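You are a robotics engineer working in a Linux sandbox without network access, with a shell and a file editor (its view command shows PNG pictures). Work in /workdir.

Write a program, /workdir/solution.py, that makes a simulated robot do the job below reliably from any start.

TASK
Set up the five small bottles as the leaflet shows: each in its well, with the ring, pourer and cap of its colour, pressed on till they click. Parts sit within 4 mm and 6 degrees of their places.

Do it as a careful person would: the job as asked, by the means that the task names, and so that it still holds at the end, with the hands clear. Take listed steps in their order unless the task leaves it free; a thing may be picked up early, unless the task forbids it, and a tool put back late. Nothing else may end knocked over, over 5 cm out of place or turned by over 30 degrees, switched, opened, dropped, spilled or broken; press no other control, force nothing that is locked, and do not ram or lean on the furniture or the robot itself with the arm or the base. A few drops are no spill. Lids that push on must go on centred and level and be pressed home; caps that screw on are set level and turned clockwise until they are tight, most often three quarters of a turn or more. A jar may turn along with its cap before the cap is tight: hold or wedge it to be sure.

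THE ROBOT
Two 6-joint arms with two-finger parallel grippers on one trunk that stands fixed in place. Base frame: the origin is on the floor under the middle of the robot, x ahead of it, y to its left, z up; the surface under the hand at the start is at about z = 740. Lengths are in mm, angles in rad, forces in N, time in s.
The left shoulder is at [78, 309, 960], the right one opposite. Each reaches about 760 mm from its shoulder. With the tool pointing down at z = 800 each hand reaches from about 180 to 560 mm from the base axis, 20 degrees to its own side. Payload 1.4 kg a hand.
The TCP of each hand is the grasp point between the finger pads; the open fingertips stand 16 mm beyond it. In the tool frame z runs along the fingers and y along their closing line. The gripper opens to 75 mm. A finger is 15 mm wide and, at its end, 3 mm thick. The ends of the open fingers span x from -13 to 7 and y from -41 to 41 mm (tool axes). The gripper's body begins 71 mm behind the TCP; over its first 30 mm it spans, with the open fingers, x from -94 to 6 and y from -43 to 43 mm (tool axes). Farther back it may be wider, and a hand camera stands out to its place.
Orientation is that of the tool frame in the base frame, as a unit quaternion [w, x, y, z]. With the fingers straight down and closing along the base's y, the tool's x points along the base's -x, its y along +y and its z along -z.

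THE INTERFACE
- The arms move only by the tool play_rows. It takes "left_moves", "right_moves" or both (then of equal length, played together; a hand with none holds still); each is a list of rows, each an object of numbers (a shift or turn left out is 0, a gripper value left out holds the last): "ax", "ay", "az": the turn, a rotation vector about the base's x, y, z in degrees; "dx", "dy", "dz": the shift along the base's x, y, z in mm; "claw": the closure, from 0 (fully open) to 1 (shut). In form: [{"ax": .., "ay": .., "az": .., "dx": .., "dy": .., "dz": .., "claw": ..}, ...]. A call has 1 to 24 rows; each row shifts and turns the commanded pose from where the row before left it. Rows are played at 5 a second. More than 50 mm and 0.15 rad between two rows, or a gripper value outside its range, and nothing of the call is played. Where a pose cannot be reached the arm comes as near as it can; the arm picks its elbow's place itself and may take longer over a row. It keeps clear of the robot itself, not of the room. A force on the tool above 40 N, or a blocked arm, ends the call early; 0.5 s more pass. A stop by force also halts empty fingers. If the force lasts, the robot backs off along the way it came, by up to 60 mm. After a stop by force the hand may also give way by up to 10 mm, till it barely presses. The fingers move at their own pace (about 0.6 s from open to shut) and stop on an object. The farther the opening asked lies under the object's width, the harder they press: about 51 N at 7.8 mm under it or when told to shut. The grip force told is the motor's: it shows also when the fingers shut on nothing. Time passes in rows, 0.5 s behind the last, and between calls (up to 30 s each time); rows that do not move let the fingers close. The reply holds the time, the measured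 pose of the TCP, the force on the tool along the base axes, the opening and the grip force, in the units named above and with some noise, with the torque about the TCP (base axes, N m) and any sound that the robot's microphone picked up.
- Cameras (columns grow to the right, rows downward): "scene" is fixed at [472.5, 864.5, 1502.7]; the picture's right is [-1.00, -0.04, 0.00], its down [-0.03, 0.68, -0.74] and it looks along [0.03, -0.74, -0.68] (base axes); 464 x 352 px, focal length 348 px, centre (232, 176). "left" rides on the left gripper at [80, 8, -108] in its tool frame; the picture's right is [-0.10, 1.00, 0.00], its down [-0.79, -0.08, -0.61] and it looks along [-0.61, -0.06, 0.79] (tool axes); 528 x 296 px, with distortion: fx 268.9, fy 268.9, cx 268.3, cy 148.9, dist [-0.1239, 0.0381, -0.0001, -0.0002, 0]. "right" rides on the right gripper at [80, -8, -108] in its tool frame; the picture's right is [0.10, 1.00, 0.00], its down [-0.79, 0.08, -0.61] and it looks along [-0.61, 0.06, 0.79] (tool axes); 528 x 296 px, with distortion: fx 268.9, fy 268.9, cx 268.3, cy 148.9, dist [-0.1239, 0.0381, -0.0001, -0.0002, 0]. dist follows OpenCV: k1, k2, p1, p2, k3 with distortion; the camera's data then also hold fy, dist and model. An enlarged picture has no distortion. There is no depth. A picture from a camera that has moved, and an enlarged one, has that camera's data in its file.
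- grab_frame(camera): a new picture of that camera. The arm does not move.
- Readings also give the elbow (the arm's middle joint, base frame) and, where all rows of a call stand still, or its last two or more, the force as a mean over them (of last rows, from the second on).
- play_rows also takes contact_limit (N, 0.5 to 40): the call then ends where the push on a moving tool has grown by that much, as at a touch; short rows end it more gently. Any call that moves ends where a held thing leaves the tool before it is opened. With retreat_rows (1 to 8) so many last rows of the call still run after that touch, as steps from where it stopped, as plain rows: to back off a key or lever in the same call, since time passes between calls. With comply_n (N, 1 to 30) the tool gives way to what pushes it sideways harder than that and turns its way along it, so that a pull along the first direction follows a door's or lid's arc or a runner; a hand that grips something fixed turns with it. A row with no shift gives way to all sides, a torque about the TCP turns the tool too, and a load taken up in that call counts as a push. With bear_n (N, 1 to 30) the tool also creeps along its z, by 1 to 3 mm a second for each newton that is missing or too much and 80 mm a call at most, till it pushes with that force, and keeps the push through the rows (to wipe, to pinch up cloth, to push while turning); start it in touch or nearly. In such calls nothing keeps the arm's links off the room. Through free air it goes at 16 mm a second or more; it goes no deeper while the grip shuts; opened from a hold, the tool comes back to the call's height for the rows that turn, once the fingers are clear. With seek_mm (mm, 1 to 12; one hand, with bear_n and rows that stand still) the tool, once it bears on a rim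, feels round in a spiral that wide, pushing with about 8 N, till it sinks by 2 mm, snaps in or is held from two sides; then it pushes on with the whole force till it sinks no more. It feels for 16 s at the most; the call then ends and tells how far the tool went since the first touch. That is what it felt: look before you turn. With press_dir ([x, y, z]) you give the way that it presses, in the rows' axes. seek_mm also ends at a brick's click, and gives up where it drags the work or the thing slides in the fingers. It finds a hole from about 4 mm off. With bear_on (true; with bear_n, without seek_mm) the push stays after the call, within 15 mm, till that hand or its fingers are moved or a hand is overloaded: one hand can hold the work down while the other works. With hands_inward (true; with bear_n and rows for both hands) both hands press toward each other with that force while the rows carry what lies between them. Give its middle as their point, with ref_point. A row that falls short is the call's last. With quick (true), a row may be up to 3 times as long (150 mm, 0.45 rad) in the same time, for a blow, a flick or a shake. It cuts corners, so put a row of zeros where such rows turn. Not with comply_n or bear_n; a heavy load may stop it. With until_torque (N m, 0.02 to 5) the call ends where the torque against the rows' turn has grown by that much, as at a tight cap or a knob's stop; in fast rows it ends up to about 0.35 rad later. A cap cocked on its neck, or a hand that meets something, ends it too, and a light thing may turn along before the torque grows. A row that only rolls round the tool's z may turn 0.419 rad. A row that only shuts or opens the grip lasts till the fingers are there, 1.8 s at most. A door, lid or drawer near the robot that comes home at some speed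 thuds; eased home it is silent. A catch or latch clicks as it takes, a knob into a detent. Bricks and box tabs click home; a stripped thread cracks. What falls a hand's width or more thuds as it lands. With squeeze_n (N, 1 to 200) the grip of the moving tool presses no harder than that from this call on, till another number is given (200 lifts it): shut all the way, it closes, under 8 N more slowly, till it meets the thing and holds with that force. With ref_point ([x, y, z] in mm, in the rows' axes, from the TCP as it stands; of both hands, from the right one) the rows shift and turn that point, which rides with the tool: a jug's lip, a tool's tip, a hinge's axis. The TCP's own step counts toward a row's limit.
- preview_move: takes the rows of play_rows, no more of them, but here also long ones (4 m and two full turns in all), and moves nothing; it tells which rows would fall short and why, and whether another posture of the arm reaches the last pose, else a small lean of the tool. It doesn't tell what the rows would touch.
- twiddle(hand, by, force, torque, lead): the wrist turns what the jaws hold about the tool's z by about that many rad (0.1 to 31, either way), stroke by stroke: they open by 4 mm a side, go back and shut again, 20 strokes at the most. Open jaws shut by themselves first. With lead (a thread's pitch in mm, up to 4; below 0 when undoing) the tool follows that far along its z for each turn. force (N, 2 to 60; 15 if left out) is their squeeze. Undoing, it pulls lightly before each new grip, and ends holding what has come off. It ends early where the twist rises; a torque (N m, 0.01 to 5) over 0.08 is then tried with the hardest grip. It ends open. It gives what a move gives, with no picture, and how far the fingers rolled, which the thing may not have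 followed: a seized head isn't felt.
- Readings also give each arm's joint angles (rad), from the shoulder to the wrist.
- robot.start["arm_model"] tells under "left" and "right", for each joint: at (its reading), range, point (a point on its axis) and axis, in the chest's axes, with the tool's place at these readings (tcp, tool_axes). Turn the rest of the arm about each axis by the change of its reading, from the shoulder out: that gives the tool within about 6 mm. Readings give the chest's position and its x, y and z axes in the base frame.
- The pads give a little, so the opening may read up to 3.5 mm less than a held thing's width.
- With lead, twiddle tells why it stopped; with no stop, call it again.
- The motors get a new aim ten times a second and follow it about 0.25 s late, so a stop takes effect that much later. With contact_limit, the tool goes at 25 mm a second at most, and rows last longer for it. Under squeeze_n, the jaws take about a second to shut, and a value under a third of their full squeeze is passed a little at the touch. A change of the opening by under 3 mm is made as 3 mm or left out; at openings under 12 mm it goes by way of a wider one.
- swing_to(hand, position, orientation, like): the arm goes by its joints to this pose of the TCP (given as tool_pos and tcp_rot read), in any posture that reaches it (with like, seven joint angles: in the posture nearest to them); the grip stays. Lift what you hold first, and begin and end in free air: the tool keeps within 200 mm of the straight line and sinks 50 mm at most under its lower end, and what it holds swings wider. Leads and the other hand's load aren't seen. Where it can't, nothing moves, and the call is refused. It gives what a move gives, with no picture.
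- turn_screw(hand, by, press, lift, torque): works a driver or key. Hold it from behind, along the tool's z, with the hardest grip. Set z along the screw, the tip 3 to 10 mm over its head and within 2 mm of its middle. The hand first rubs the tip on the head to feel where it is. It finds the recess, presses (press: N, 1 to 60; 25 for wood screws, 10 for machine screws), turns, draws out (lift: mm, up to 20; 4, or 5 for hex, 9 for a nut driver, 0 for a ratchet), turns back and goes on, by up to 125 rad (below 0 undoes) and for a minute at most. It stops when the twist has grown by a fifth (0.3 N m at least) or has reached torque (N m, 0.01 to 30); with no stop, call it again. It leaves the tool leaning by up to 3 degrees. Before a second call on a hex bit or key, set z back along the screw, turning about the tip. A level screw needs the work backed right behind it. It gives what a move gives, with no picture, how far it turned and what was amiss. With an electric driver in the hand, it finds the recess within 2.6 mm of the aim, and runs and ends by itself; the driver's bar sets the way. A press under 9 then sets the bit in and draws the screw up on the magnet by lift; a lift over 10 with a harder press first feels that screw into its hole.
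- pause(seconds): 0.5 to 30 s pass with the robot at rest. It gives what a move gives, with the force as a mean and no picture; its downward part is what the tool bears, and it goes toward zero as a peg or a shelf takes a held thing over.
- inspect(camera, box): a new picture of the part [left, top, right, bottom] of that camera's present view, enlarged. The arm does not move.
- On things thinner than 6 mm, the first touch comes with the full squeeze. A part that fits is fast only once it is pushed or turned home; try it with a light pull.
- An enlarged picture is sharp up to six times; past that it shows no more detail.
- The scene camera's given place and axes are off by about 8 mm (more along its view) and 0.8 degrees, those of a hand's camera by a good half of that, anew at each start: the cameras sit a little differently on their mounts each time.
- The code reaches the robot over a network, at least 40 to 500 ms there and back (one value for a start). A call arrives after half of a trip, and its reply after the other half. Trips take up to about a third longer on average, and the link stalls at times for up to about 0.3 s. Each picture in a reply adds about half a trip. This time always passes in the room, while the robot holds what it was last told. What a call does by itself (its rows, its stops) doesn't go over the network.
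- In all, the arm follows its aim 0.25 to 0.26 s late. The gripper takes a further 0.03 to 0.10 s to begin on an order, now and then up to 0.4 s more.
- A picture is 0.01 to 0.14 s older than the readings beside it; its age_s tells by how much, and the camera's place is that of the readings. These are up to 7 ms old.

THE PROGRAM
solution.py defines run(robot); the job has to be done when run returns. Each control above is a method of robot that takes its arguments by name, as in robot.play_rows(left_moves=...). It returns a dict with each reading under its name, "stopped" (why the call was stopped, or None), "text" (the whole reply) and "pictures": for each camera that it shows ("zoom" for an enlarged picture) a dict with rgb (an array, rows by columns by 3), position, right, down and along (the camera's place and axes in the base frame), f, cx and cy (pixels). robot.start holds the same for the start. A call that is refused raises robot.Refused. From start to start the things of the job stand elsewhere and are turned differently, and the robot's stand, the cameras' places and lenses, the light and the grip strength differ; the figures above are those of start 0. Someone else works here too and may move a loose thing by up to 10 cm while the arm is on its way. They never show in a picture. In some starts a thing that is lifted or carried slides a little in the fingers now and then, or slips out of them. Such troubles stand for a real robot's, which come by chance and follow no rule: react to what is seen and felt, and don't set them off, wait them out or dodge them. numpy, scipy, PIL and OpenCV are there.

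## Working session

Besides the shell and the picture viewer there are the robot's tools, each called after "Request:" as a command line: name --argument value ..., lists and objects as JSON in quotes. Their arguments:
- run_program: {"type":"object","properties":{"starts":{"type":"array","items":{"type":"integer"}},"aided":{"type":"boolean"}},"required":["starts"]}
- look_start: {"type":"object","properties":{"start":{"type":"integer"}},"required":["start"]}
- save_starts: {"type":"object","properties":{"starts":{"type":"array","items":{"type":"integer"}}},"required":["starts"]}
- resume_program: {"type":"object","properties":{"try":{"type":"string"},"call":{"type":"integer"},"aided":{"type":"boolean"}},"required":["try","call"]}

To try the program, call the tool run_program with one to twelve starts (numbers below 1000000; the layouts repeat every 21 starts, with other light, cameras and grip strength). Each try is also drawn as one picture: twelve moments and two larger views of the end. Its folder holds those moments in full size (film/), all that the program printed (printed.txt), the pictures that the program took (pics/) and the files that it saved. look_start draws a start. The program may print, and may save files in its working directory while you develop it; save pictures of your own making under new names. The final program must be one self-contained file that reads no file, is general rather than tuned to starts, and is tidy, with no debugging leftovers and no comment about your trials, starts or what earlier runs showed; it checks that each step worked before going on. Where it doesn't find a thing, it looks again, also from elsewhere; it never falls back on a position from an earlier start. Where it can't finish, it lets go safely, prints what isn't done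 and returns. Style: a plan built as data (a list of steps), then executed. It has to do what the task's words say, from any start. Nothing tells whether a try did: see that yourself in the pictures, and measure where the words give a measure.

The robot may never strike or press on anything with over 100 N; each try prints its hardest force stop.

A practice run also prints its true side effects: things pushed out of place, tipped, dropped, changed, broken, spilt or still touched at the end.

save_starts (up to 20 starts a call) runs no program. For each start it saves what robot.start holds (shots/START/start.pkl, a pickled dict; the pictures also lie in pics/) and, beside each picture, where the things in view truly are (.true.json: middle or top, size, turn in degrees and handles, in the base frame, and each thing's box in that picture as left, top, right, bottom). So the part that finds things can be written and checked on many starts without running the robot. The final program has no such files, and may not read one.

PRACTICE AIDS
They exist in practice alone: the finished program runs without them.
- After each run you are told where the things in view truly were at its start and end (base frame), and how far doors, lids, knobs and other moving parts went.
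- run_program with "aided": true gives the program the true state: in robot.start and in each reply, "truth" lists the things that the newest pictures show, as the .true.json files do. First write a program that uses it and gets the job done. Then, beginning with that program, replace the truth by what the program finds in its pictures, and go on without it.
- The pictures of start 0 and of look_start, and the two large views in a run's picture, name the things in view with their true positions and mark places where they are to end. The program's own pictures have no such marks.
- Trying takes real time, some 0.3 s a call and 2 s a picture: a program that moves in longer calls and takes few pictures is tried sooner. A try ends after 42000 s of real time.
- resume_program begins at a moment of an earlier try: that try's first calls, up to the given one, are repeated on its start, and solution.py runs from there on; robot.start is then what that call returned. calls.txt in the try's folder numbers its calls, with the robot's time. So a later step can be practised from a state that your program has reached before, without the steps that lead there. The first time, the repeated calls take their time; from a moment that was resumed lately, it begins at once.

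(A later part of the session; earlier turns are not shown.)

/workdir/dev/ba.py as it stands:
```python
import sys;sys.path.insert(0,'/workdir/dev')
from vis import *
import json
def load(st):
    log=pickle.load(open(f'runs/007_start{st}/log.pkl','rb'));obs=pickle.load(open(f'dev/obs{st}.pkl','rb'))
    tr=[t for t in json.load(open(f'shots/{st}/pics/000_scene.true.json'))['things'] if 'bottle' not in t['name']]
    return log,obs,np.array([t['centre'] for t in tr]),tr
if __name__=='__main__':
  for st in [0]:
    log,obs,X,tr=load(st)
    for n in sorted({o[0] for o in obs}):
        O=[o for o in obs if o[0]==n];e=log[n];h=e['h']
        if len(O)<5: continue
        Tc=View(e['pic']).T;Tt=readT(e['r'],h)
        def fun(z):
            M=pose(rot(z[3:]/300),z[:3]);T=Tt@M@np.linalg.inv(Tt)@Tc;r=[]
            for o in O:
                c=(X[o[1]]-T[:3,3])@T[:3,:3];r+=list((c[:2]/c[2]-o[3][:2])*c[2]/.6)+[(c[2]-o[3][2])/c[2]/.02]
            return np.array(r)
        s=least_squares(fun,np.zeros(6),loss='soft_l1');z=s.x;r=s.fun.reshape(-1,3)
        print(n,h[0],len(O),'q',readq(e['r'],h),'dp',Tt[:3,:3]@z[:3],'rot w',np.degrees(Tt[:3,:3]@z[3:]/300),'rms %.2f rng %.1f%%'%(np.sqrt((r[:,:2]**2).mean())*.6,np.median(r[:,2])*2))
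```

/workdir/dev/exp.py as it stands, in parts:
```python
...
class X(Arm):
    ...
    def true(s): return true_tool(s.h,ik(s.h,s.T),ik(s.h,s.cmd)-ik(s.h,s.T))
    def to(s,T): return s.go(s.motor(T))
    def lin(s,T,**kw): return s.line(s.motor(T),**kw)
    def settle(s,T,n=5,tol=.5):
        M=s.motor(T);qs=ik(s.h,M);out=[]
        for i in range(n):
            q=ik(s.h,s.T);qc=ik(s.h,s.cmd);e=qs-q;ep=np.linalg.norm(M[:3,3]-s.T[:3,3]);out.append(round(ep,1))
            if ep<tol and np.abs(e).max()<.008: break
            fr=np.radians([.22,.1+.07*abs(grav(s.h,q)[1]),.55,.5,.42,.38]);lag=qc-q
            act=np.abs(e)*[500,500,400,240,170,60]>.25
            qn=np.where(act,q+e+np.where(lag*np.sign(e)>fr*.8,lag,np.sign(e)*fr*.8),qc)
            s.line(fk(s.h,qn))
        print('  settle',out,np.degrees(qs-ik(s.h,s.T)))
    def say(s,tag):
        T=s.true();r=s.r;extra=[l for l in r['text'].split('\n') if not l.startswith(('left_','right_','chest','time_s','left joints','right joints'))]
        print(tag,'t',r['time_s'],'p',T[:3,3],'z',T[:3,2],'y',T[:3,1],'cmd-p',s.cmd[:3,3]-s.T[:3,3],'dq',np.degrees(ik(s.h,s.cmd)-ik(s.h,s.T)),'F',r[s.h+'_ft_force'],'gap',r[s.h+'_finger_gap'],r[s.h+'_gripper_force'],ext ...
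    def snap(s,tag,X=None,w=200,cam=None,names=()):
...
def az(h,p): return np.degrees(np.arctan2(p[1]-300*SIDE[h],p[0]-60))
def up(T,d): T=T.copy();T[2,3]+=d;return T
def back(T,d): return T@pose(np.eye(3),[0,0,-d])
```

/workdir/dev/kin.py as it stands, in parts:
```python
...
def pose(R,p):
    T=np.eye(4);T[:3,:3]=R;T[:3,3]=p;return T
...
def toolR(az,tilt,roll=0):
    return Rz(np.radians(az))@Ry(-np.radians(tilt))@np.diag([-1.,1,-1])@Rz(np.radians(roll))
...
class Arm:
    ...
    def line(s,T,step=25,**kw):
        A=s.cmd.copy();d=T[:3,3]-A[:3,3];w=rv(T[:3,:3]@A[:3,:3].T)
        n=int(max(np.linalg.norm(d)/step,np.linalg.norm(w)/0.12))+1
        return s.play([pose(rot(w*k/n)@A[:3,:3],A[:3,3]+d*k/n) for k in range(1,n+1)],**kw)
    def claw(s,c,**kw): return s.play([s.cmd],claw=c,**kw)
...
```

```bash
cd /workdir && cat dev/vis.py dev/ba2.py dev/sheet.py
```

```text
import numpy as np, cv2
from scipy import ndimage
from scipy.optimize import least_squares
from kin import *
COLOURS=['orange','red','purple','green','blue']
class View:
    def __init__(s,p):
        s.p=p;s.rgb=np.asarray(p['rgb']);s.f=p['f'];s.c=np.array([p['cx'],p['cy']])
        d=p.get('dist');s.k=(0,0) if d is None else (d[0],d[1])
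        U,_,V=np.linalg.svd(np.array([p['right'],p['down'],p['along']]).T)
        s.T=pose(U@V,p['position'])
        s.img=cv2.GaussianBlur(s.rgb.astype(np.float32),(0,0),0.7)
        s.hsv=cv2.cvtColor(s.img/255,cv2.COLOR_RGB2HSV)
    def rays(s,uv):
        d=(np.asarray(uv,float)+0.5-s.c)/s.f;x=d.copy()
        for _ in range(8):
            r2=(x*x).sum(-1,keepdims=True);x=d/(1+s.k[0]*r2+s.k[1]*r2*r2)
        return x
    def px(s,x):
        r2=(x*x).sum(-1,keepdims=True);return x*(1+s.k[0]*r2+s.k[1]*r2*r2)*s.f+s.c-0.5
    def proj(s,X,T=None):
        T=s.T if T is None else T
        c=(np.asarray(X,float)-T[:3,3])@T[:3,:3];return s.px(c[...,:2]/c[...,2:])
    def blobs(s,colour,amin=12):
        h,sat,v=np.moveaxis(s.hsv,2,0)
        mid,wide,narrow,lo,hi={'red':(2,10,7,.45,.66),'orange':(20,7.5,5,.6,.74),'green':(118,40,22,.27,.45),'blue':(220,18,10,.28,.52),'purple':(280,36,18,.22,.42)}[colour]
        dh=np.abs((h-mid+180)%360-180)
        weak=(dh<wide)&(sat>lo)&(v>.1);strong=(dh<narrow)&(sat>hi)&(v>(.3 if colour=='orange' else .18))
        lab,n=ndimage.label(weak,np.ones((3,3)))
        cnt=np.bincount(lab[strong],minlength=n+1);area=np.bincount(lab.ravel(),minlength=n+1)
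        return [lab==i for i in range(1,n+1) if area[i]>=amin and cnt[i]>=max(3,0.1*area[i])]
    def outline(s,mask,n=160):
        cs,_=cv2.findContours(mask.astype(np.uint8),cv2.RETR_EXTERNAL,cv2.CHAIN_APPROX_NONE)
        P=[];N=[]
        for c in cs:
            c=ndimage.gaussian_filter1d(c[:,0].astype(float),1.5,axis=0,mode='wrap')
            t=np.roll(c,-2,0)-np.roll(c,2,0);t/=np.linalg.norm(t,axis=1,keepdims=True)+1e-9
            P.append(c);N.append(np.c_[-t[:,1],t[:,0]])
        P=np.vstack(P);N=np.vstack(N);H,W=mask.shape
        k=(P[:,0]>3)&(P[:,1]>3)&(P[:,0]<W-4)&(P[:,1]<H-4);P=P[k];N=N[k]
        if len(P)<8: return np.zeros((0,2)),np.zeros((0,3))
        k=np.unique(np.linspace(0,len(P)-1,n).astype(int));P=P[k];N=N[k]
        t=np.arange(-3,4.01,0.5);S=(P[:,None]+N[:,None]*t[:,None]).astype(np.float32)
        C=cv2.remap(s.img,S[...,0],S[...,1],cv2.INTER_LINEAR,borderMode=cv2.BORDER_REPLICATE)
        g=np.linalg.norm(C[:,2:]-C[:,:-2],axis=2)**2;tt=t[1:-1]
        g=g*np.exp(-((tt-0.5)/3)**2);g=np.maximum(g-0.5*g.max(1,keepdims=True),0)+1e-9
        off=(g*tt).sum(1)/g.sum(1)
        return P+N*off[:,None],C[:,-1]
ANG=np.linspace(0,2*np.pi,72,endpoint=False);DIRS=np.c_[np.cos(ANG),np.sin(ANG)]
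MODEL={'ring':np.array([[[0,18.8],[15.5,18.8],[16,18.3]]]),
 'cap':np.array([[[0,9.3],[3,9.3],[4,8.4]],[[0,8.45],[29,8.0],[31,5.]]]),
 'pourer':np.array([[[-20,6.1],[-16,6.5],[2,6.5]],[[0,15.3],[2,15.3],[4,15.3]],[[2,10.8],[8,10.8],[16,10.8]]]+[[[z-1.4,6.5],[z,8.2],[z+1.4,6.5]] for z in(-14.5,-10.55,-6.6,-2.65)]),
 'label':np.array([[[20,25.],[50,25],[80,25]]])}
def sdf(model,c,a,x):
    C=c+model[...,:1]*a
    D=model[...,1,None,None]**2*(np.eye(3)-np.outer(a,a))-C[...,:,None]*C[...,None,:]
    D=D/D[...,2:,2:];m=D[...,:2,2];S=m[...,:,None]*m[...,None,:]-D[...,:2,:2]
    def sup(t):
        cs,sn=np.cos(t)[:,None],np.sin(t)[:,None]
        return m[...,:1]*cs+m[...,1:]*sn+np.sqrt(np.maximum(S[...,0,:1]*cs*cs+2*S[...,0,1:]*cs*sn+S[...,1,1:]*sn*sn,0))
    t=np.tile(ANG,(len(model),1));h=sup(t)
    d=h[:,:-1]-h[:,1:];e=np.roll(d,-1,2);cross=ANG+ANG[1]*np.clip(d/(d-e+1e-15),0,1)
    up=np.take_along_axis(cross,((d<0)&(e>=0)).argmax(2)[...,None],2)[...,0];dn=np.take_along_axis(cross,((d>=0)&(e<0)).argmax(2)[...,None],2)[...,0]
    t=np.c_[t,up,dn];h=sup(t).max(1)
    return (np.stack([np.cos(t),np.sin(t),-h],2)@np.c_[x,np.ones(len(x))].T).max(1).min(0)
def gn(fun,z,scales,steps,prior,iters=4):
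    z=np.array(z,float);z0=z.copy()
    for sc in scales:
        for _ in range(iters):
            r=fun(z);J=np.stack([(fun(z+np.eye(len(z))[i]*steps[i])-r)/steps[i] for i in range(len(z))],1)
            w=1/(1+(r/sc)**2)**2/sc**2*min(1,40/len(r));H=J.T@(J*w[:,None]);P=np.diag(1/np.array(prior,float)**2)
            d=-np.linalg.solve(H+P,J.T@(w*r)+P@(z-z0));z+=d
            if np.abs(J@d).max()<0.1*sc: break
    return z,H,fun(z)
def circle_pts(prof,c,a,n=40):
    u=np.cross(a,[0.3,0.5,0.81]);u/=np.linalg.norm(u);v=np.cross(a,u);t=np.linspace(0,2*np.pi,n)
    return c+prof[:,0,None,None]*a+prof[:,1,None,None]*(np.cos(t)[:,None]*u+np.sin(t)[:,None]*v)
def draw(im,view,model,c,a,col=(255,255,0),k=1):
    for p in model:
        X=circle_pts(p,c,a);uv=(view.px(X[...,:2]/X[...,2:])+0.5)*k-0.5
        cv2.polylines(im,list((uv*16).astype(np.int32)),True,col,1,cv2.LINE_AA,4)
def unit(v): return v/np.linalg.norm(v)
def tilt_axis(a,w):
    u=unit(np.cross(a,[0.31,0.53,0.79]));return unit(a+w[0]*u+w[1]*np.cross(a,u))
import os;os.environ['OMP_NUM_THREADS']='1';os.environ['OPENBLAS_NUM_THREADS']='1'
import sys;sys.path.insert(0,'/workdir/dev')
from ba import *
def grav(h,q):
    T,P,A=chain(h,q);com=[(P[1]+P[2])/2,(P[2]+P[3])/2,(P[3]+P[4])/2,(T@[-44,0,-150,1])[:3],(T@[-44,0,-100,1])[:3]];m=[1.47,.98,.46,.4,.7]
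    return np.array([sum(np.cross(com[k]-P[i],[0,0,-9.81e-3*m[k]])@A[i] for k in range(max(i-1,0),5)) for i in range(6)])
def irls(fun,n,m):
    z=np.zeros(n)
    for it in range(3):
        r0=fun(z);J=np.stack([(fun(z+np.eye(n)[i]*1e-3)-r0)/1e-3 for i in range(n)],1);d=np.zeros(n);w=np.ones(len(r0))
        for k in range(30):
            d=-np.linalg.solve(J.T@(J*w[:,None]),J.T@(w*r0));r=r0+J@d;w[:m]=1/(1+(r[:m]/1.5)**2)
        z+=d
    class S: pass
    S.x=z;S.fun=fun(z);S.cost=(2.25*np.log1p((S.fun[:m]/1.5)**2)).sum()/2+(S.fun[m:]**2).sum()/2
    return S
def run(st,h,use,verbose=False):
    log,obs,X,tr=load(st);O=[o for o in obs if log[o[0]]['h']==h];ns=sorted({o[0] for o in O});D={}
    for n in ns:
        e=log[n];q=readq(e['r'],h);Tt=readT(e['r'],h);Tc=View(e['pic']).T
        qc=ik(h,e['cmd']);D[n]=(q,fk(h,q),Tc,grav(h,q),qc-q)
    M=np.mean([np.linalg.inv(D[n][1])@D[n][2] for n in ns],0);U,_,V=np.linalg.svd(M[:3,:3]);M[:3,:3]=U@V
    sig=dict(off=[3]*6,mp=[4]*3,mr=[.5]*3,g=[0,.5,.5,2,2,0],bl=[0,0,0,1,1,0],fr=[1]*6,rng=[2]*3,base=[5,5,5],baser=[1,1,1],tool=[3,3,3],f=[1],link=[3]*4)
    names=[k for k in sig if k in use];S=np.concatenate([sig[k] for k in names]).astype(float)
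    def unpack(z):
        z=z*S;p={k:np.zeros(len(v)) for k,v in sig.items()};i=0
        for k in names: p[k]=z[i:i+len(sig[k])];i+=len(sig[k])
        return p
    def fun(zz):
        z=zz[:len(S)];dX=zz[len(S):].reshape(-1,3);p=unpack(z);Ts={}
        for n in ns:
            q,Tt,Tc,g,dq=D[n]
            qq=q+np.radians(p['off']+p['g']*g+p['bl']*np.tanh(g/.1)+p['fr']*np.tanh(dq/.003))
            Ts[n]=pose(rot(np.radians(p['baser'])),p['base'])@pose(np.eye(3),[-60,-300*SIDE[h],-919])@fk(h,qq)@pose(rot(np.radians(p['tool'])),[0,0,0])@np.linalg.inv(Tt)@Tc@pose(rot(np.radians(p['mr'])),p['mp'])
            Ts[n][:3,3]+=[60,300*SIDE[h],919]
        r=[]
        for o in O:
            T=Ts[o[0]];c=(X[o[1]]+dX[o[1]]*.4-T[:3,3])@T[:3,:3]
            r+=list((c[:2]/c[2]-o[3][:2]*(1+p['f']/100))*c[2]/.6)+[((c[2]-o[3][2])/c[2]*100-p['rng'][['ring','cap','pourer'].index(o[2])])/2]
        return np.r_[r,zz]
    s=irls(fun,len(S)+X.size,3*len(O));r=s.fun[:3*len(O)].reshape(-1,3);p=unpack(s.x[:len(S)])
    print(st,h,len(O),'cost %.0f'%s.cost,'med %.2f rms %.2f'%(np.median(np.abs(r[:,:2]))*.6,np.sqrt((r[:,:2]**2).mean())*.6),'rngsd %.1f'%(r[:,2].std()*2),' '.join(f'{k}{p[k]}' for k in names) if verbose else use)
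if __name__=='__main__':
  for st,h in [(0,'left'),(0,'right'),(1,'left'),(1,'right'),(5,'left'),(5,'right')]:
    for use in ['off mp mr rng g','off mp mr rng g bl fr','off mp mr rng g base baser','off mp mr rng g fr base baser tool f']:
        run(st,h,use.split(),True)
import sys,glob
from PIL import Image,ImageDraw
def sheet(ims,out,cols=3,labels=None,size=(528,296)):
    W=Image.new('RGB',(size[0]*cols,size[1]*((len(ims)+cols-1)//cols)))
    for i,im in enumerate(ims):
        im=Image.open(im).convert('RGB') if isinstance(im,str) else Image.fromarray(im)
        k=min(size[0]/im.width,size[1]/im.height)
        if abs(k-1)>1e-3: im=im.resize((int(im.width*k),int(im.height*k)),Image.LANCZOS)
        if labels: ImageDraw.Draw(im).text((3,2),str(labels[i]),fill=(255,255,0),stroke_width=1,stroke_fill=(0,0,0))
        W.paste(im,(size[0]*(i%cols),size[1]*(i//cols)))
    W.save(out)
if __name__=='__main__':
    fs=sorted(glob.glob(sys.argv[1]+'/pics/*.png'))
    lo=int(sys.argv[2]) if len(sys.argv)>2 else 1; hi=int(sys.argv[3]) if len(sys.argv)>3 else 99999
    fs=[f for f in fs if lo<=int(f.split('/')[-1].split('_')[0])<=hi]
    cols=int(sys.argv[4]) if len(sys.argv)>4 else 3
    w=int(sys.argv[5]) if len(sys.argv)>5 else 528
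    sheet(fs,'/workdir/pics/sheet.png',cols,[f.split('/')[-1][:-4] for f in fs],(w,w*296//528))
    print(len(fs))
```

View /workdir/start0/pics/000_scene.png

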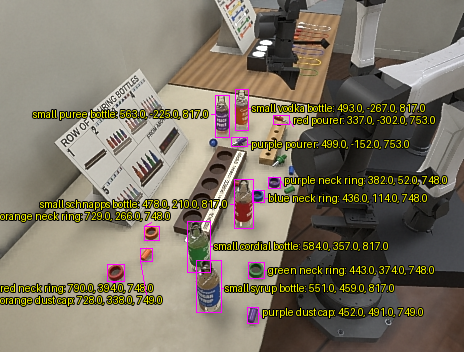

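```bash
cd /workdir && cat runs/009_start0/printed.txt | cut -c1-400; cat runs/009_start0/calls.txt | head -50; ls runs/009_start0 runs/009_start0/pics; cat dev/ba.py | head -60
```

```text
  settle [np.float64(10.4), np.float64(1.4), np.float64(0.8), np.float64(0.6), np.float64(1.2)] [ 0.24 -0.13 -0.15 -0.    0.12 -0.  ]
at bottle t 7.5 p [582.71 359.31 882.82] z [ 0.63  0.07 -0.77] y [-0.11  0.99 -0.  ] cmd-p [ 1.47 -2.4   6.29] dq [ 0.06 -0.81  0.29 -0.4  -0.61  0.3 ] F [5.1, 0.0, -0.4] gap 75.1 0.1 []
closed t 8.8 p [582.61 357.35 881.8 ] z [ 0.63  0.07 -0.77] y [-0.11  0.99 -0.  ] cmd-p [ 1.67 -1.2   7.29] dq [-0.04 -0.89  0.23 -0.38 -0.54  0.3 ] F [-0.3, 0.2, 0.3] gap 30.2 51.1 []
   truth small cordial bottle [584.0, 358.0, 817.0] tilt 1 [740.0, 895.0]
lifted t 11.0 p [ 574.28  354.92 1044.16] z [ 0.6   0.06 -0.8 ] y [-0.1   0.99 -0.  ] cmd-p [ 9.82  1.75 10.34] dq [-0.03  0.76 -2.61 -0.83  0.16  0.14] F [-5.2, -0.6, -6.5] gap 30.2 51.1 []
   truth small cordial bottle [574.0, 357.0, 979.0] tilt 1 [902.0, 1057.0]
Traceback (most recent call last):
  File "solution.py", line 11, in run
    L.to(up(P,160));L.lin(up(P,30));L.settle(up(P,30));L.say('above');L.snap('d',W+[0,0,80],90,cam='scene',names=['cordial'])
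    ~~~~^^^^^^^^^^^
  File "/workdir/dev/exp.py", line 14, in to
    def to(s,T): return s.go(s.motor(T))
                             ~~~~~~~^^^
  File "/workdir/dev/exp.py", line 9, in motor
    q=ik(s.h,M);assert q is not None,T
                       ^^^^^^^^^^^^^
AssertionError: [[  -0.67    0.5     0.56  563.3 ]
 [   0.38    0.87   -0.32   12.5 ]
 [  -0.64    0.     -0.77 1050.5 ]
 [   0.      0.      0.      1.  ]]
1 2.2 s play_rows
2 3.5 s play_rows
3 4.3 s play_rows
4 5.1 s play_rows
5 5.8 s play_rows
6 6.7 s play_rows
7 7.5 s play_rows
8 7.5 s grab_frame
9 7.6 s inspect
10 8.8 s play_rows
11 8.9 s grab_frame
12 9.0 s inspect
13 11.0 s play_rows
14 11.0 s inspect
runs/009_start0:
calls.txt
film
film.png
log.pkl
pics
printed.txt
solution.py

runs/009_start0/pics:
000_left.json
000_left.png
000_right.json
000_right.png
000_scene.json
000_scene.png
009_left.json
009_left.png
010_zoom.json
010_zoom.png
012_left.json
012_left.png
013_zoom.json
013_zoom.png
016_zoom.json
016_zoom.png
import sys;sys.path.insert(0,'/workdir/dev')
from vis import *
import json
def load(st):
    log=pickle.load(open(f'runs/007_start{st}/log.pkl','rb'));obs=pickle.load(open(f'dev/obs{st}.pkl','rb'))
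    tr=[t for t in json.load(open(f'shots/{st}/pics/000_scene.true.json'))['things'] if 'bottle' not in t['name']]
    return log,obs,np.array([t['centre'] for t in tr]),tr
if __name__=='__main__':
  for st in [0]:
    log,obs,X,tr=load(st)
    for n in sorted({o[0] for o in obs}):
        O=[o for o in obs if o[0]==n];e=log[n];h=e['h']
        if len(O)<5: continue
        Tc=View(e['pic']).T;Tt=readT(e['r'],h)
        def fun(z):
            M=pose(rot(z[3:]/300),z[:3]);T=Tt@M@np.linalg.inv(Tt)@Tc;r=[]
            for o in O:
                c=(X[o[1]]-T[:3,3])@T[:3,:3];r+=list((c[:2]/c[2]-o[3][:2])*c[2]/.6)+[(c[2]-o[3][2])/c[2]/.02]
            return np.array(r)
        s=least_squares(fun,np.zeros(6),loss='soft_l1');z=s.x;r=s.fun.reshape(-1,3)
        print(n,h[0],len(O),'q',readq(e['r'],h),'dp',Tt[:3,:3]@z[:3],'rot w',np.degrees(Tt[:3,:3]@z[3:]/300),'rms %.2f rng %.1f%%'%(np.sqrt((r[:,:2]**2).mean())*.6,np.median(r[:,2])*2))
```

```bash
cd /workdir && python3 - <<'E'
import json,glob
for s in [0]:
    seen={}
    for f in glob.glob(f'shots/{s}/pics/*.true.json'):
        d=json.load(open(f))
        d=d if isinstance(d,list) else d.get('things',d)
        for t in d: seen[t['name']]=t
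    for k,t in sorted(seen.items()): print(t)
E
```

```text
{'name': 'blue neck ring', 'centre': [436.0, 114.0, 748.0], 'size': [38.0, 36.0, 16.0], 'yaw': -150.0, 'tilt': 0, 'foot_top_z': [740.0, 756.0], 'box': [74, 126, 100, 148]}
{'name': 'green neck ring', 'centre': [443.0, 374.0, 748.0], 'size': [38.0, 36.0, 16.0], 'yaw': -179.0, 'tilt': 0, 'foot_top_z': [740.0, 756.0], 'box': [219, 114, 241, 137]}
{'name': 'orange dust cap', 'centre': [728.0, 338.0, 749.0], 'size': [19.0, 19.0, 31.0], 'yaw': 66.0, 'tilt': 92, 'foot_top_z': [739.0, 759.0]}
{'name': 'orange neck ring', 'centre': [729.0, 266.0, 748.0], 'size': [38.0, 36.0, 16.0], 'yaw': 53.0, 'tilt': 0, 'foot_top_z': [740.0, 756.0]}
{'name': 'orange pourer', 'centre': [269.0, -133.0, 752.0], 'size': [31.0, 31.0, 61.0], 'yaw': 102.0, 'tilt': 110, 'foot_top_z': [724.0, 780.0]}
{'name': 'purple dust cap', 'centre': [452.0, 491.0, 749.0], 'size': [19.0, 19.0, 31.0], 'yaw': 74.0, 'tilt': 92, 'foot_top_z': [739.0, 759.0], 'box': [288, 118, 308, 130]}
{'name': 'purple neck ring', 'centre': [382.0, 52.0, 748.0], 'size': [38.0, 36.0, 16.0], 'yaw': -104.0, 'tilt': 0, 'foot_top_z': [740.0, 756.0], 'box': [25, 103, 54, 128]}
{'name': 'purple pourer', 'centre': [499.0, -152.0, 753.0], 'size': [31.0, 31.0, 61.0], 'yaw': -172.0, 'tilt': 108, 'foot_top_z': [728.0, 778.0]}
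{'name': 'red dust cap', 'centre': [490.0, 65.0, 749.0], 'size': [19.0, 19.0, 31.0], 'yaw': 176.0, 'tilt': 92, 'foot_top_z': [739.0, 759.0], 'box': [71, 154, 87, 171]}
{'name': 'red neck ring', 'centre': [790.0, 394.0, 748.0], 'size': [38.0, 36.0, 16.0], 'yaw': -34.0, 'tilt': 0, 'foot_top_z': [740.0, 756.0], 'box': [254, 230, 269, 243]}
{'name': 'red pourer', 'centre': [337.0, -302.0, 753.0], 'size': [31.0, 31.0, 61.0], 'yaw': 111.0, 'tilt': 108, 'foot_top_z': [723.0, 782.0]}
{'name': 'small cordial bottle', 'centre': [584.0, 357.0, 817.0], 'size': [50.0, 50.0, 154.0], 'yaw': 92.0, 'tilt': 0, 'foot_top_z': [740.0, 894.0], 'box': [217, 172, 246, 251]}
{'name': 'small puree bottle', 'centre': [563.0, -225.0, 817.0], 'size': [50.0, 50.0, 154.0], 'yaw': 180.0, 'tilt': 0, 'foot_top_z': [740.0, 894.0]}
{'name': 'small schnapps bottle', 'centre': [478.0, 210.0, 817.0], 'size': [50.0, 50.0, 154.0], 'yaw': 88.0, 'tilt': 0, 'foot_top_z': [740.0, 894.0], 'box': [107, 137, 161, 221]}
{'name': 'small syrup bottle', 'centre': [551.0, 459.0, 817.0], 'size': [50.0, 50.0, 154.0], 'yaw': -14.0, 'tilt': 0, 'foot_top_z': [740.0, 894.0], 'box': [270, 155, 302, 236]}
{'name': 'small vodka bottle', 'centre': [493.0, -267.0, 817.0], 'size': [50.0, 50.0, 154.0], 'yaw': 54.0, 'tilt': 0, 'foot_top_z': [740.0, 894.0]}
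```

```bash
cd /workdir && python3 dev/sheet.py runs/009_start0 9 20 3 528 && python3 - <<'E'
import sys;sys.path.insert(0,'dev')
from exp import *
W=np.array([563.3,12.5,745.5])
for W in [(619.3,221.1),(582,82),(544.7,-57)]:
  for z in [890,950,1000,1050,1090]:
    print(W,z,[t for t in range(0,100,5) if ok(ik('left',pose(toolR(az('left',W),t),[*W,z])))])
E
```

```text
5
(619.3, 221.1) 890 [25, 30, 35, 40, 45, 50, 55, 60, 65, 70, 75, 80, 85, 90, 95]
(619.3, 221.1) 950 [30, 35, 40, 45, 50, 55, 60, 65, 70, 75, 80, 85, 90, 95]
(619.3, 221.1) 1000 [35, 40, 45, 50, 55, 60, 65, 70, 75, 80, 85, 90, 95]
(619.3, 221.1) 1050 [45, 50, 55, 60, 65, 70, 75, 80, 85, 90, 95]
(619.3, 221.1) 1090 [50, 55, 60, 65, 70, 75, 80, 85, 90, 95]
(582, 82) 890 [25, 30, 35, 40, 45, 50, 55, 60, 65, 70, 75, 80, 85, 90, 95]
(582, 82) 950 [30, 35, 40, 45, 50, 55, 60, 65, 70, 75, 80, 85, 90, 95]
(582, 82) 1000 [35, 40, 45, 50, 55, 60, 65, 70, 75, 80, 85, 90, 95]
(582, 82) 1050 [45, 50, 55, 60, 65, 70, 75, 80, 85, 90, 95]
(582, 82) 1090 [50, 55, 60, 65, 70, 75, 80, 85, 90, 95]
(544.7, -57) 890 [35, 40, 45, 50, 55, 60, 65, 70, 75, 80, 85, 90, 95]
(544.7, -57) 950 [40, 45, 50, 55, 60, 65, 70, 75, 80, 85, 90, 95]
(544.7, -57) 1000 [45, 50, 55, 60, 65, 70, 75, 80, 85, 90, 95]
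(544.7, -57) 1050 [50, 55, 60, 65, 70, 75, 80, 85, 90, 95]
(544.7, -57) 1090 [55, 60, 65, 70, 75, 80, 85, 90, 95]
```

View /workdir/pics/sheet.png

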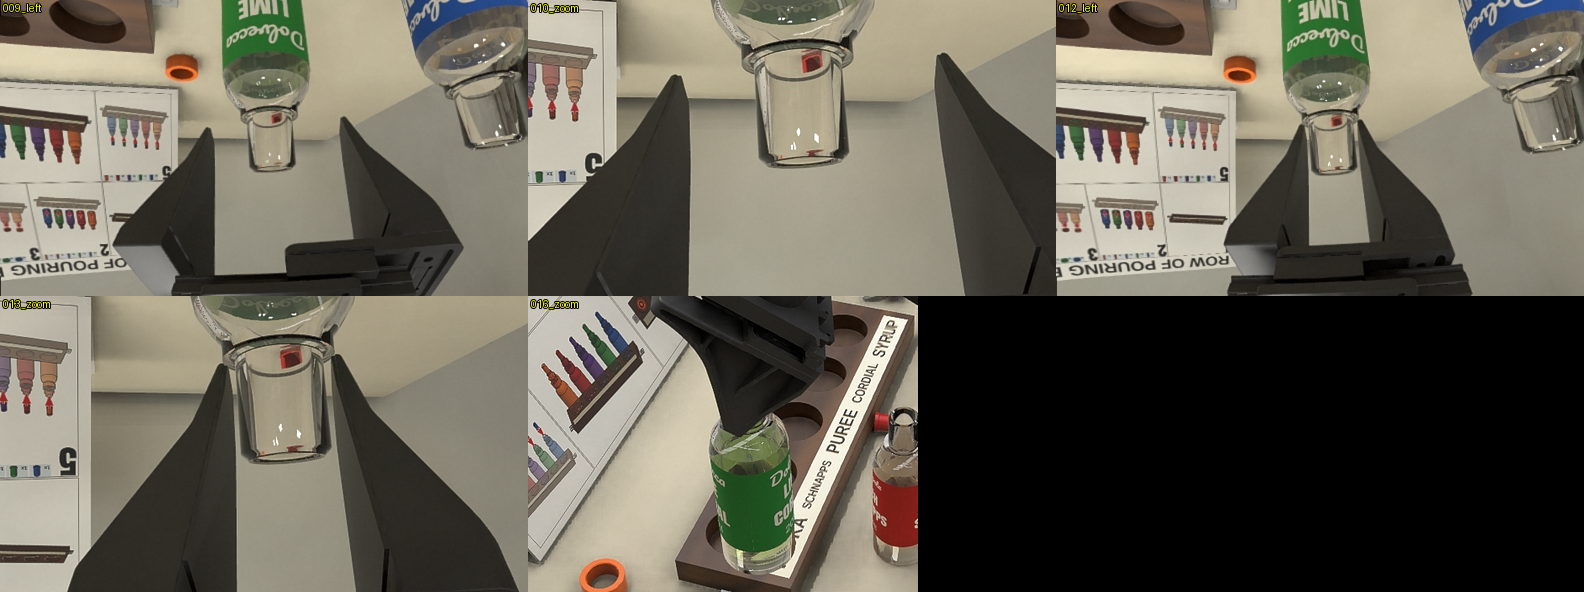

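```bash
cd /workdir && cat > solution.py <<'E'
import sys;sys.path.insert(0,'/workdir/dev')
from exp import *
def run(robot):
    L=X(robot,'left');R=X(robot,'right');h='left'
    B=np.array([584,357,740.]);W=np.array([563.3,12.5,745.5]);tilt=55
    G=pose(toolR(az(h,B),tilt),B+[0,0,148])
    L.to(up(back(G,40),40));L.lin(G);L.settle(G);L.say('at bottle');L.snap('a',G[:3,3],260)
    L.claw(1);L.say('closed');L.snap('b',G[:3,3],260,names=['cordial'])
    L.lin(up(G,175));L.say('lifted');L.snap('c',B+[0,0,250],120,cam='scene',names=['cordial'])
    P=pose(toolR(az(h,W),tilt),W+[0,0,148])
    L.to(up(P,170));L.lin(up(P,30));L.settle(up(P,30));L.say('above');L.snap('d',W+[0,0,80],90,cam='scene',names=['cordial'])
    for i in range(5):
        L.line(up(L.cmd,-8),step=4);L.say('down')
    L.snap('e',W+[0,0,80],90,cam='scene',names=['cordial'])
    L.claw(.3);L.say('open');L.lin(up(back(P,40),40));L.snap('f',W+[0,0,80],90,cam='scene',names=['cordial'])
    tilt=40
    B=np.array([443,374,740.]);G=pose(toolR(az(h,B),tilt),B+[0,0,18.5]);G[:3,3]-=Rz(np.radians(az(h,B)))@[2,0,0]
    L.to(up(back(P,80),100));L.to(up(G,220));L.lin(up(G,40));L.settle(up(G,40));L.lin(G);L.settle(G);L.say('at ring');L.snap('g',G[:3,3],200)
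    L.claw(1);L.say('closed');L.lin(up(G,220));L.snap('h',L.T[:3,3],200,names=['green neck'])
    P=pose(toolR(az(h,W),tilt),W+[0,0,126+18.5]);P[:3,3]-=Rz(np.radians(az(h,W)))@[2,0,0]
    L.to(up(P,60));L.lin(up(P,34));L.settle(up(P,34));L.say('above');L.snap('i',L.T[:3,3],260,names=['green neck']);L.snap('j',W+[0,0,150],78,cam='scene',names=['cordial'])
    for i in range(12):
        L.line(up(L.cmd,-5),step=2.5);L.say('down')
    L.snap('k',L.T[:3,3],260,names=['green neck']);L.snap('l',W+[0,0,150],78,cam='scene',names=['cordial'])
    L.line(up(L.cmd,20));L.say('relax');L.claw(.2);L.lin(up(back(P,40),40));L.snap('m',W+[0,0,150],78,cam='scene',names=['cordial','green neck'])
E
sed -i 's/out.append(round(ep,1))/out.append(round(float(ep),1))/' dev/exp.py
```

```text
(no output)
```

Request:
run_program --starts '[0]' --aided true

```text
start 0: the program ran to its end; ended at 69 s after 77 calls; force stops 0; side effects: none; picture: runs/010_start0/film.png
truly, at the start (base frame, mm): small vodka bottle middle [493.0, -267.0, 817.0], turned 54.0 degrees; orange neck ring middle [729.0, 266.0, 748.0], turned 53.0 degrees; small schnapps bottle middle [478.0, 210.0, 817.0], turned 88.0 degrees; red neck ring middle [790.0, 394.0, 748.0], turned -34.0 degrees; small puree bottle middle [563.0, -225.0, 817.0], turned 180.0 degrees; purple neck ring middle [382.0, 52.0, 748.0], turned -104.0 degrees; small cordial bottle middle [584.0, 357.0, 817.0], turned 92.0 degrees; green neck ring middle [443.0, 374.0, 748.0], turned -179.0 degrees; small syrup bottle middle [551.0, 459.0, 817.0], turned -14.0 degrees; blue neck ring middle [436.0, 114.0, 748.0], turned -150.0 degrees; orange pourer middle [269.0, -133.0, 752.0], turned 102.0 degrees; orange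 dust cap middle [728.0, 338.0, 749.0], turned 66.0 degrees; red pourer middle [337.0, -302.0, 753.0], turned 111.0 degrees; red dust cap middle [490.0, 65.0, 749.0], turned 176.0 degrees; purple pourer middle [499.0, -152.0, 753.0], turned -172.0 degrees; purple dust cap middle [452.0, 491.0, 749.0], turned 74.0 degrees
truly, at the end (base frame, mm): small vodka bottle middle [493.0, -267.0, 817.0], turned 54.0 degrees; orange neck ring middle [729.0, 266.0, 748.0], turned 53.0 degrees; small schnapps bottle middle [478.0, 210.0, 817.0], turned 88.0 degrees; red neck ring middle [790.0, 394.0, 748.0], turned -34.0 degrees; small puree bottle middle [563.0, -225.0, 817.0], turned 180.0 degrees; purple neck ring middle [382.0, 52.0, 748.0], turned -104.0 degrees; small cordial bottle middle [691.0, 1.0, 763.0], turned -171.0 degrees; green neck ring middle [572.0, 14.0, 754.0], turned 154.0 degrees; small syrup bottle middle [551.0, 459.0, 817.0], turned -14.0 degrees; blue neck ring middle [436.0, 114.0, 748.0], turned -150.0 degrees; orange pourer middle [269.0, -133.0, 752.0], turned 102.0 degrees; orange dust cap middle [728.0, 338.0, 749.0], turned 66.0 degrees; red pourer middle [337.0, -302.0, 753.0], turned 111.0 degrees; red dust cap middle [490.0, 65.0, 749.0], turned 176.0 degrees; purple pourer middle [499.0, -152.0, 753.0], turned -172.0 degrees; purple dust cap middle [452.0, 491.0, 749.0], turned 74.0 degrees
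8 []
down t 54.1 p [560.26  14.47 915.21] z [ 0.55 -0.32 -0.77] y [ 0.5   0.87 -0.  ] cmd-p [ 0.73 -2.58  4.12] dq [ 0.13 -0.63  0.63 -1.03 -0.2  -0.01] F [2.5, -0.2, 0.7] gap 36.5 50.6 []
down t 55.3 p [560.5   13.92 911.45] z [ 0.56 -0.32 -0.77] y [ 0.5   0.87 -0.  ] cmd-p [ 0.43 -2.08  2.92] dq [ 0.12 -0.46  0.48 -0.78 -0.14 -0.01] F [0.9, -0.4, -0.1] gap 36.5 51.4 []
down t 56.5 p [560.08  13.69 907.26] z [ 0.56 -0.32 -0.77] y [ 0.5   0.87 -0.  ] cmd-p [ 0.73 -1.98  2.12] dq [ 0.09 -0.23  0.2  -0.58 -0.18 -0.  ] F [2.2, -0.3, -0.4] gap 36.5 50.6 []
down t 57.6 p [561.1   13.27 905.47] z [ 0.56 -0.32 -0.76] y [ 0.5   0.87 -0.  ] cmd-p [-0.27 -1.48 -0.98] dq [ 0.1  -0.1   0.53 -0.7  -0.14 -0.01] F [2.9, -0.7, 0.3] gap 36.5 51.1 []
down t 58.8 p [561.45  13.48 902.37] z [ 0.56 -0.32 -0.76] y [ 0.5   0.87 -0.  ] cmd-p [-0.57 -1.58 -2.78] dq [ 0.12  0.05  0.61 -0.79 -0.15  0.04] F [1.9, -0.9, 0.5] gap 36.5 50.2 []
down t 60.0 p [561.64  13.03 899.37] z [ 0.57 -0.32 -0.76] y [ 0.5   0.87 -0.  ] cmd-p [-0.87 -1.28 -4.68] dq [ 0.08  0.24  0.62 -0.76 -0.26 -0.08] F [1.5, -0.9, 0.2] gap 36.5 51.1 []
down t 61.1 p [561.87  13.51 895.4 ] z [ 0.57 -0.33 -0.76] y [ 0.5   0.87 -0.  ] cmd-p [-0.97 -1.48 -5.68] dq [ 0.14  0.45  0.4  -0.61 -0.1   0.07] F [0.3, -0.2, 1.2] gap 36.5 51.0 []
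down t 62.3 p [561.72  13.01 892.12] z [ 0.57 -0.33 -0.75] y [ 0.5   0.87 -0.  ] cmd-p [-0.97 -1.18 -7.38] dq [ 0.09  0.71  0.23 -0.47 -0.22 -0.06] F [0.5, -0.7, 1.9] gap 36.5 51.0 []
down t 63.5 p [561.7   12.86 887.33] z [ 0.57 -0.33 -0.75] y [ 0.5   0.87 -0.  ] cmd-p [-0.97 -1.08 -7.58] dq [ 0.08  0.73  0.24 -0.5  -0.22 -0.07] F [-0.2, 0.6, 1.0] gap 36.5 50.9 []
down t 64.6 p [562.42  13.05 883.34] z [ 0.57 -0.33 -0.75] y [ 0.5   0.87 -0.  ] cmd-p [-1.57 -1.08 -8.58] dq [ 0.12  0.69  0.52 -0.71 -0.19 -0.01] F [0.0, -0.2, 0.5] gap 36.5 51.0 []
down t 65.8 p [561.88  12.01 878.84] z [ 0.57 -0.33 -0.75] y [ 0.5   0.87 -0.  ] cmd-p [-1.27 -0.48 -9.08] dq [ 0.04  0.74  0.55 -0.79 -0.24 -0.07] F [1.0, -0.8, -0.1] gap 36.5 51.2 []
   truth green neck ring [565.0, 12.0, 869.0] tilt 2 [860.0, 878.0]
   truth small cordial bottle [691.0, 1.0, 763.0] tilt 92 [726.0, 800.0]
relax t 66.9 p [560.04  13.95 883.29] z [ 0.56 -0.32 -0.76] y [ 0.5   0.87 -0.  ] cmd-p [ 0.93 -2.18  6.02] dq [ 0.09 -0.34 -0.5   0.22 -0.17  0.  ] F [-3.2, 1.0, -2.1] gap 36.5 50.9 []
   truth small cordial bottle [691.0, 1.0, 763.0] tilt 92 [726.0, 800.0]
   truth green neck ring [572.0, 14.0, 754.0] tilt 0 [746.0, 762.0]
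```

```bash
cd /workdir && cat runs/010_start0/printed.txt | cut -c1-260 | head -32; python3 dev/sheet.py runs/010_start0 1 200 4 400
```

```text
  settle [8.3, 3.1, 0.3] [ 0.03  0.03 -0.16  0.26  0.04  0.17]
at bottle t 5.1 p [584.02 358.7  888.18] z [ 0.82  0.09 -0.57] y [-0.11  0.99  0.  ] cmd-p [-2.34 -4.53  1.52] dq [ 0.31 -0.59  0.28  0.66 -0.33  0.47] F [2.3, 0.7, -0.7] gap 75.1 0.2 []
closed t 6.4 p [583.18 357.52 886.94] z [ 0.81  0.09 -0.58] y [-0.11  0.99 -0.  ] cmd-p [-1.44 -3.43  2.72] dq [ 0.27 -0.63  0.26  0.4  -0.18  0.36] F [1.6, 0.6, 0.8] gap 24.6 51.0 []
   truth small cordial bottle [584.0, 358.0, 817.0] tilt 1 [740.0, 895.0]
lifted t 8.6 p [ 575.81  354.92 1024.36] z [ 0.75  0.08 -0.65] y [-0.1   0.99  0.  ] cmd-p [ 8.93  1.58 37.58] dq [-0.05 -2.04 -2.14 -1.62  0.08  0.13] F [-0.7, 0.0, -3.9] gap 24.6 50.9 []
   truth small cordial bottle [570.0, 356.0, 954.0] tilt 6 [875.0, 1034.0]
  settle [14.5, 7.0, 4.5, 3.4, 1.8] [-0.13 -0.11  0.01 -2.98 -0.22  0.01]
above t 16.8 p [554.78  16.73 913.51] z [ 0.68 -0.39 -0.62] y [0.5  0.87 0.  ] cmd-p [12.98 -7.27 27.13] dq [ 0.04 -1.09 -1.31 -2.58  0.12  0.01] F [-1.5, 1.1, -4.2] gap 24.6 50.6 []
   truth small cordial bottle [551.0, 20.0, 843.0] tilt 4 [764.0, 922.0]
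down t 18.0 p [555.48  16.6  913.95] z [ 0.69 -0.39 -0.61] y [0.5  0.87 0.  ] cmd-p [12.28 -7.07 18.73] dq [ 0.05 -0.54 -0.41 -3.74  0.1   0.09] F [-0.1, 1.0, -1.9] gap 24.6 51.5 []
down t 19.2 p [557.11  15.18 912.95] z [ 0.69 -0.4  -0.6 ] y [0.5  0.87 0.  ] cmd-p [10.48 -5.77 11.93] dq [ 0.03 -0.07 -0.15 -3.56  0.1   0.03] F [0.1, 0.1, -0.4] gap 24.6 50.9 []
down t 20.4 p [559.82  13.67 912.73] z [ 0.7  -0.4  -0.59] y [0.5  0.87 0.  ] cmd-p [ 7.78 -4.27  4.63] dq [ 0.03  0.33  0.23 -3.28  0.11  0.02] F [-0.2, 0.6, 1.0] gap 24.6 51.3 []
down t 21.5 p [562.24  12.13 912.16] z [ 0.72 -0.41 -0.57] y [0.49 0.87 0.  ] cmd-p [ 5.18 -2.67 -2.67] dq [ 0.03  0.88  0.15 -2.4   0.13 -0.09] F [-1.7, 0.5, 1.9] gap 24.6 51.6 []
down t 22.7 p [565.11  11.06 911.72] z [ 0.73 -0.41 -0.55] y [0.49 0.87 0.  ] cmd-p [  2.28  -1.37 -10.07] dq [ 0.05  1.33  0.37 -1.92  0.13 -0.08] F [-0.7, 0.7, 2.9] gap 24.6 50.9 []
   truth small cordial bottle [560.0, 14.0, 843.0] tilt 5 [763.0, 922.0]
open t 23.8 p [567.61   9.5  911.4 ] z [ 0.73 -0.42 -0.54] y [ 0.49  0.87 -0.  ] cmd-p [-0.32  0.23 -9.67] dq [ 0.05  0.98  0.29 -0.67  0.17 -0.14] F [-0.2, 1.1, 1.2] gap 52.5 0.0 []
   truth small cordial bottle [692.0, 2.0, 763.0] tilt 91 [726.0, 800.0]
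  settle [5.1, 1.3, 1.9, 2.0, 1.2] [-0.23 -0.13 -0.24  0.08 -0.11 -0.04]
  settle [3.4, 1.9, 2.1, 0.7, 1.4] [ 0.08 -0.   -0.1  -0.35  0.21 -0.07]
at ring t 39.7 p [439.15 372.3  757.25] z [ 0.63  0.12 -0.77] y [-0.19  0.98 -0.  ] cmd-p [5.73 2.97 7.37] dq [-0.3  -0.87 -0.54  0.29 -0.12 -0.07] F [-0.4, 0.2, -1.1] gap 52.5 0.0 []
closed t 41.4 p [440.31 373.28 757.97] z [ 0.63  0.12 -0.77] y [-0.19  0.98 -0.  ] cmd-p [4.53 2.07 6.67] dq [-0.24 -0.88 -0.35  0.25 -0.18 -0.  ] F [0.5, -0.4, 0.4] gap 36.5 50.7 []
   truth green neck ring [443.0, 375.0, 959.0] tilt 1 [951.0, 967.0]
  settle [10.9, 3.6, 3.7, 0.6, 1.3] [-0.03  0.09  0.01 -0.03  0.19  0.02]
above t 51.5 p [561.65  13.82 924.86] z [ 0.56 -0.32 -0.77] y [ 0.5   0.87 -0.  ] cmd-p [-0.67 -1.88  4.52] dq [ 0.15 -0.67  0.45 -0.43 -0.15  0.02] F [1.1, 0.8, -0.3] gap 36.5 51.1 []
   truth green neck ring [564.0, 13.0, 914.0] tilt 0 [906.0, 922.0]
   truth small cordial bottle [691.0, 1.0, 763.0] tilt 92 [726.0, 800.0]
down t 53.0 p [561.16  14.98 919.73] z [ 0.56 -0.32 -0.77] y [ 0.49  0.87 -0.  ] cmd-p [-0.07 -2.88  4.62] dq [ 0.2  -0.63  0.46 -0.7  -0.21 -0.03] F [1.8, -0.7, 1.5] gap 36.5 50.8 []
down t 54.1 p [560.26  14.47 915.21] z [ 0.55 -0.32 -0.77] y [ 0.5   0.87 -0.  ] cmd-p [ 0.73 -2.58  4.12] dq [ 0.13 -0.63  0.63 -1.03 -0.2  -0.01] F [2.5, -0.2, 0.7] gap 36.5 50.6 []
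down t 55.3 p [560.5   13.92 911.45] z [ 0.56 -0.32 -0.77] y [ 0.5   0.87 -0.  ] cmd-p [ 0.43 -2.08  2.92] dq [ 0.12 -0.46  0.48 -0.78 -0.14 -0.01] F [0.9, -0.4, -0.1] gap 36.5 51.4 []
down t 56.5 p [560.08  13.69 907.26] z [ 0.56 -0.32 -0.77] y [ 0.5   0.87 -0.  ] cmd-p [ 0.73 -1.98  2.12] dq [ 0.09 -0.23  0.2  -0.58 -0.18 -0.  ] F [2.2, -0.3, -0.4] gap 36.5 50.6 []
down t 57.6 p [561.1   13.27 905.47] z [ 0.56 -0.32 -0.76] y [ 0.5   0.87 -0.  ] cmd-p [-0.27 -1.48 -0.98] dq [ 0.1  -0.1   0.53 -0.7  -0.14 -0.01] F [2.9, -0.7, 0.3] gap 36.5 51.1 []
down t 58.8 p [561.45  13.48 902.37] z [ 0.56 -0.32 -0.76] y [ 0.5   0.87 -0.  ] cmd-p [-0.57 -1.58 -2.78] dq [ 0.12  0.05  0.61 -0.79 -0.15  0.04] F [1.9, -0.9, 0.5] gap 36.5 50.2 []
19
```

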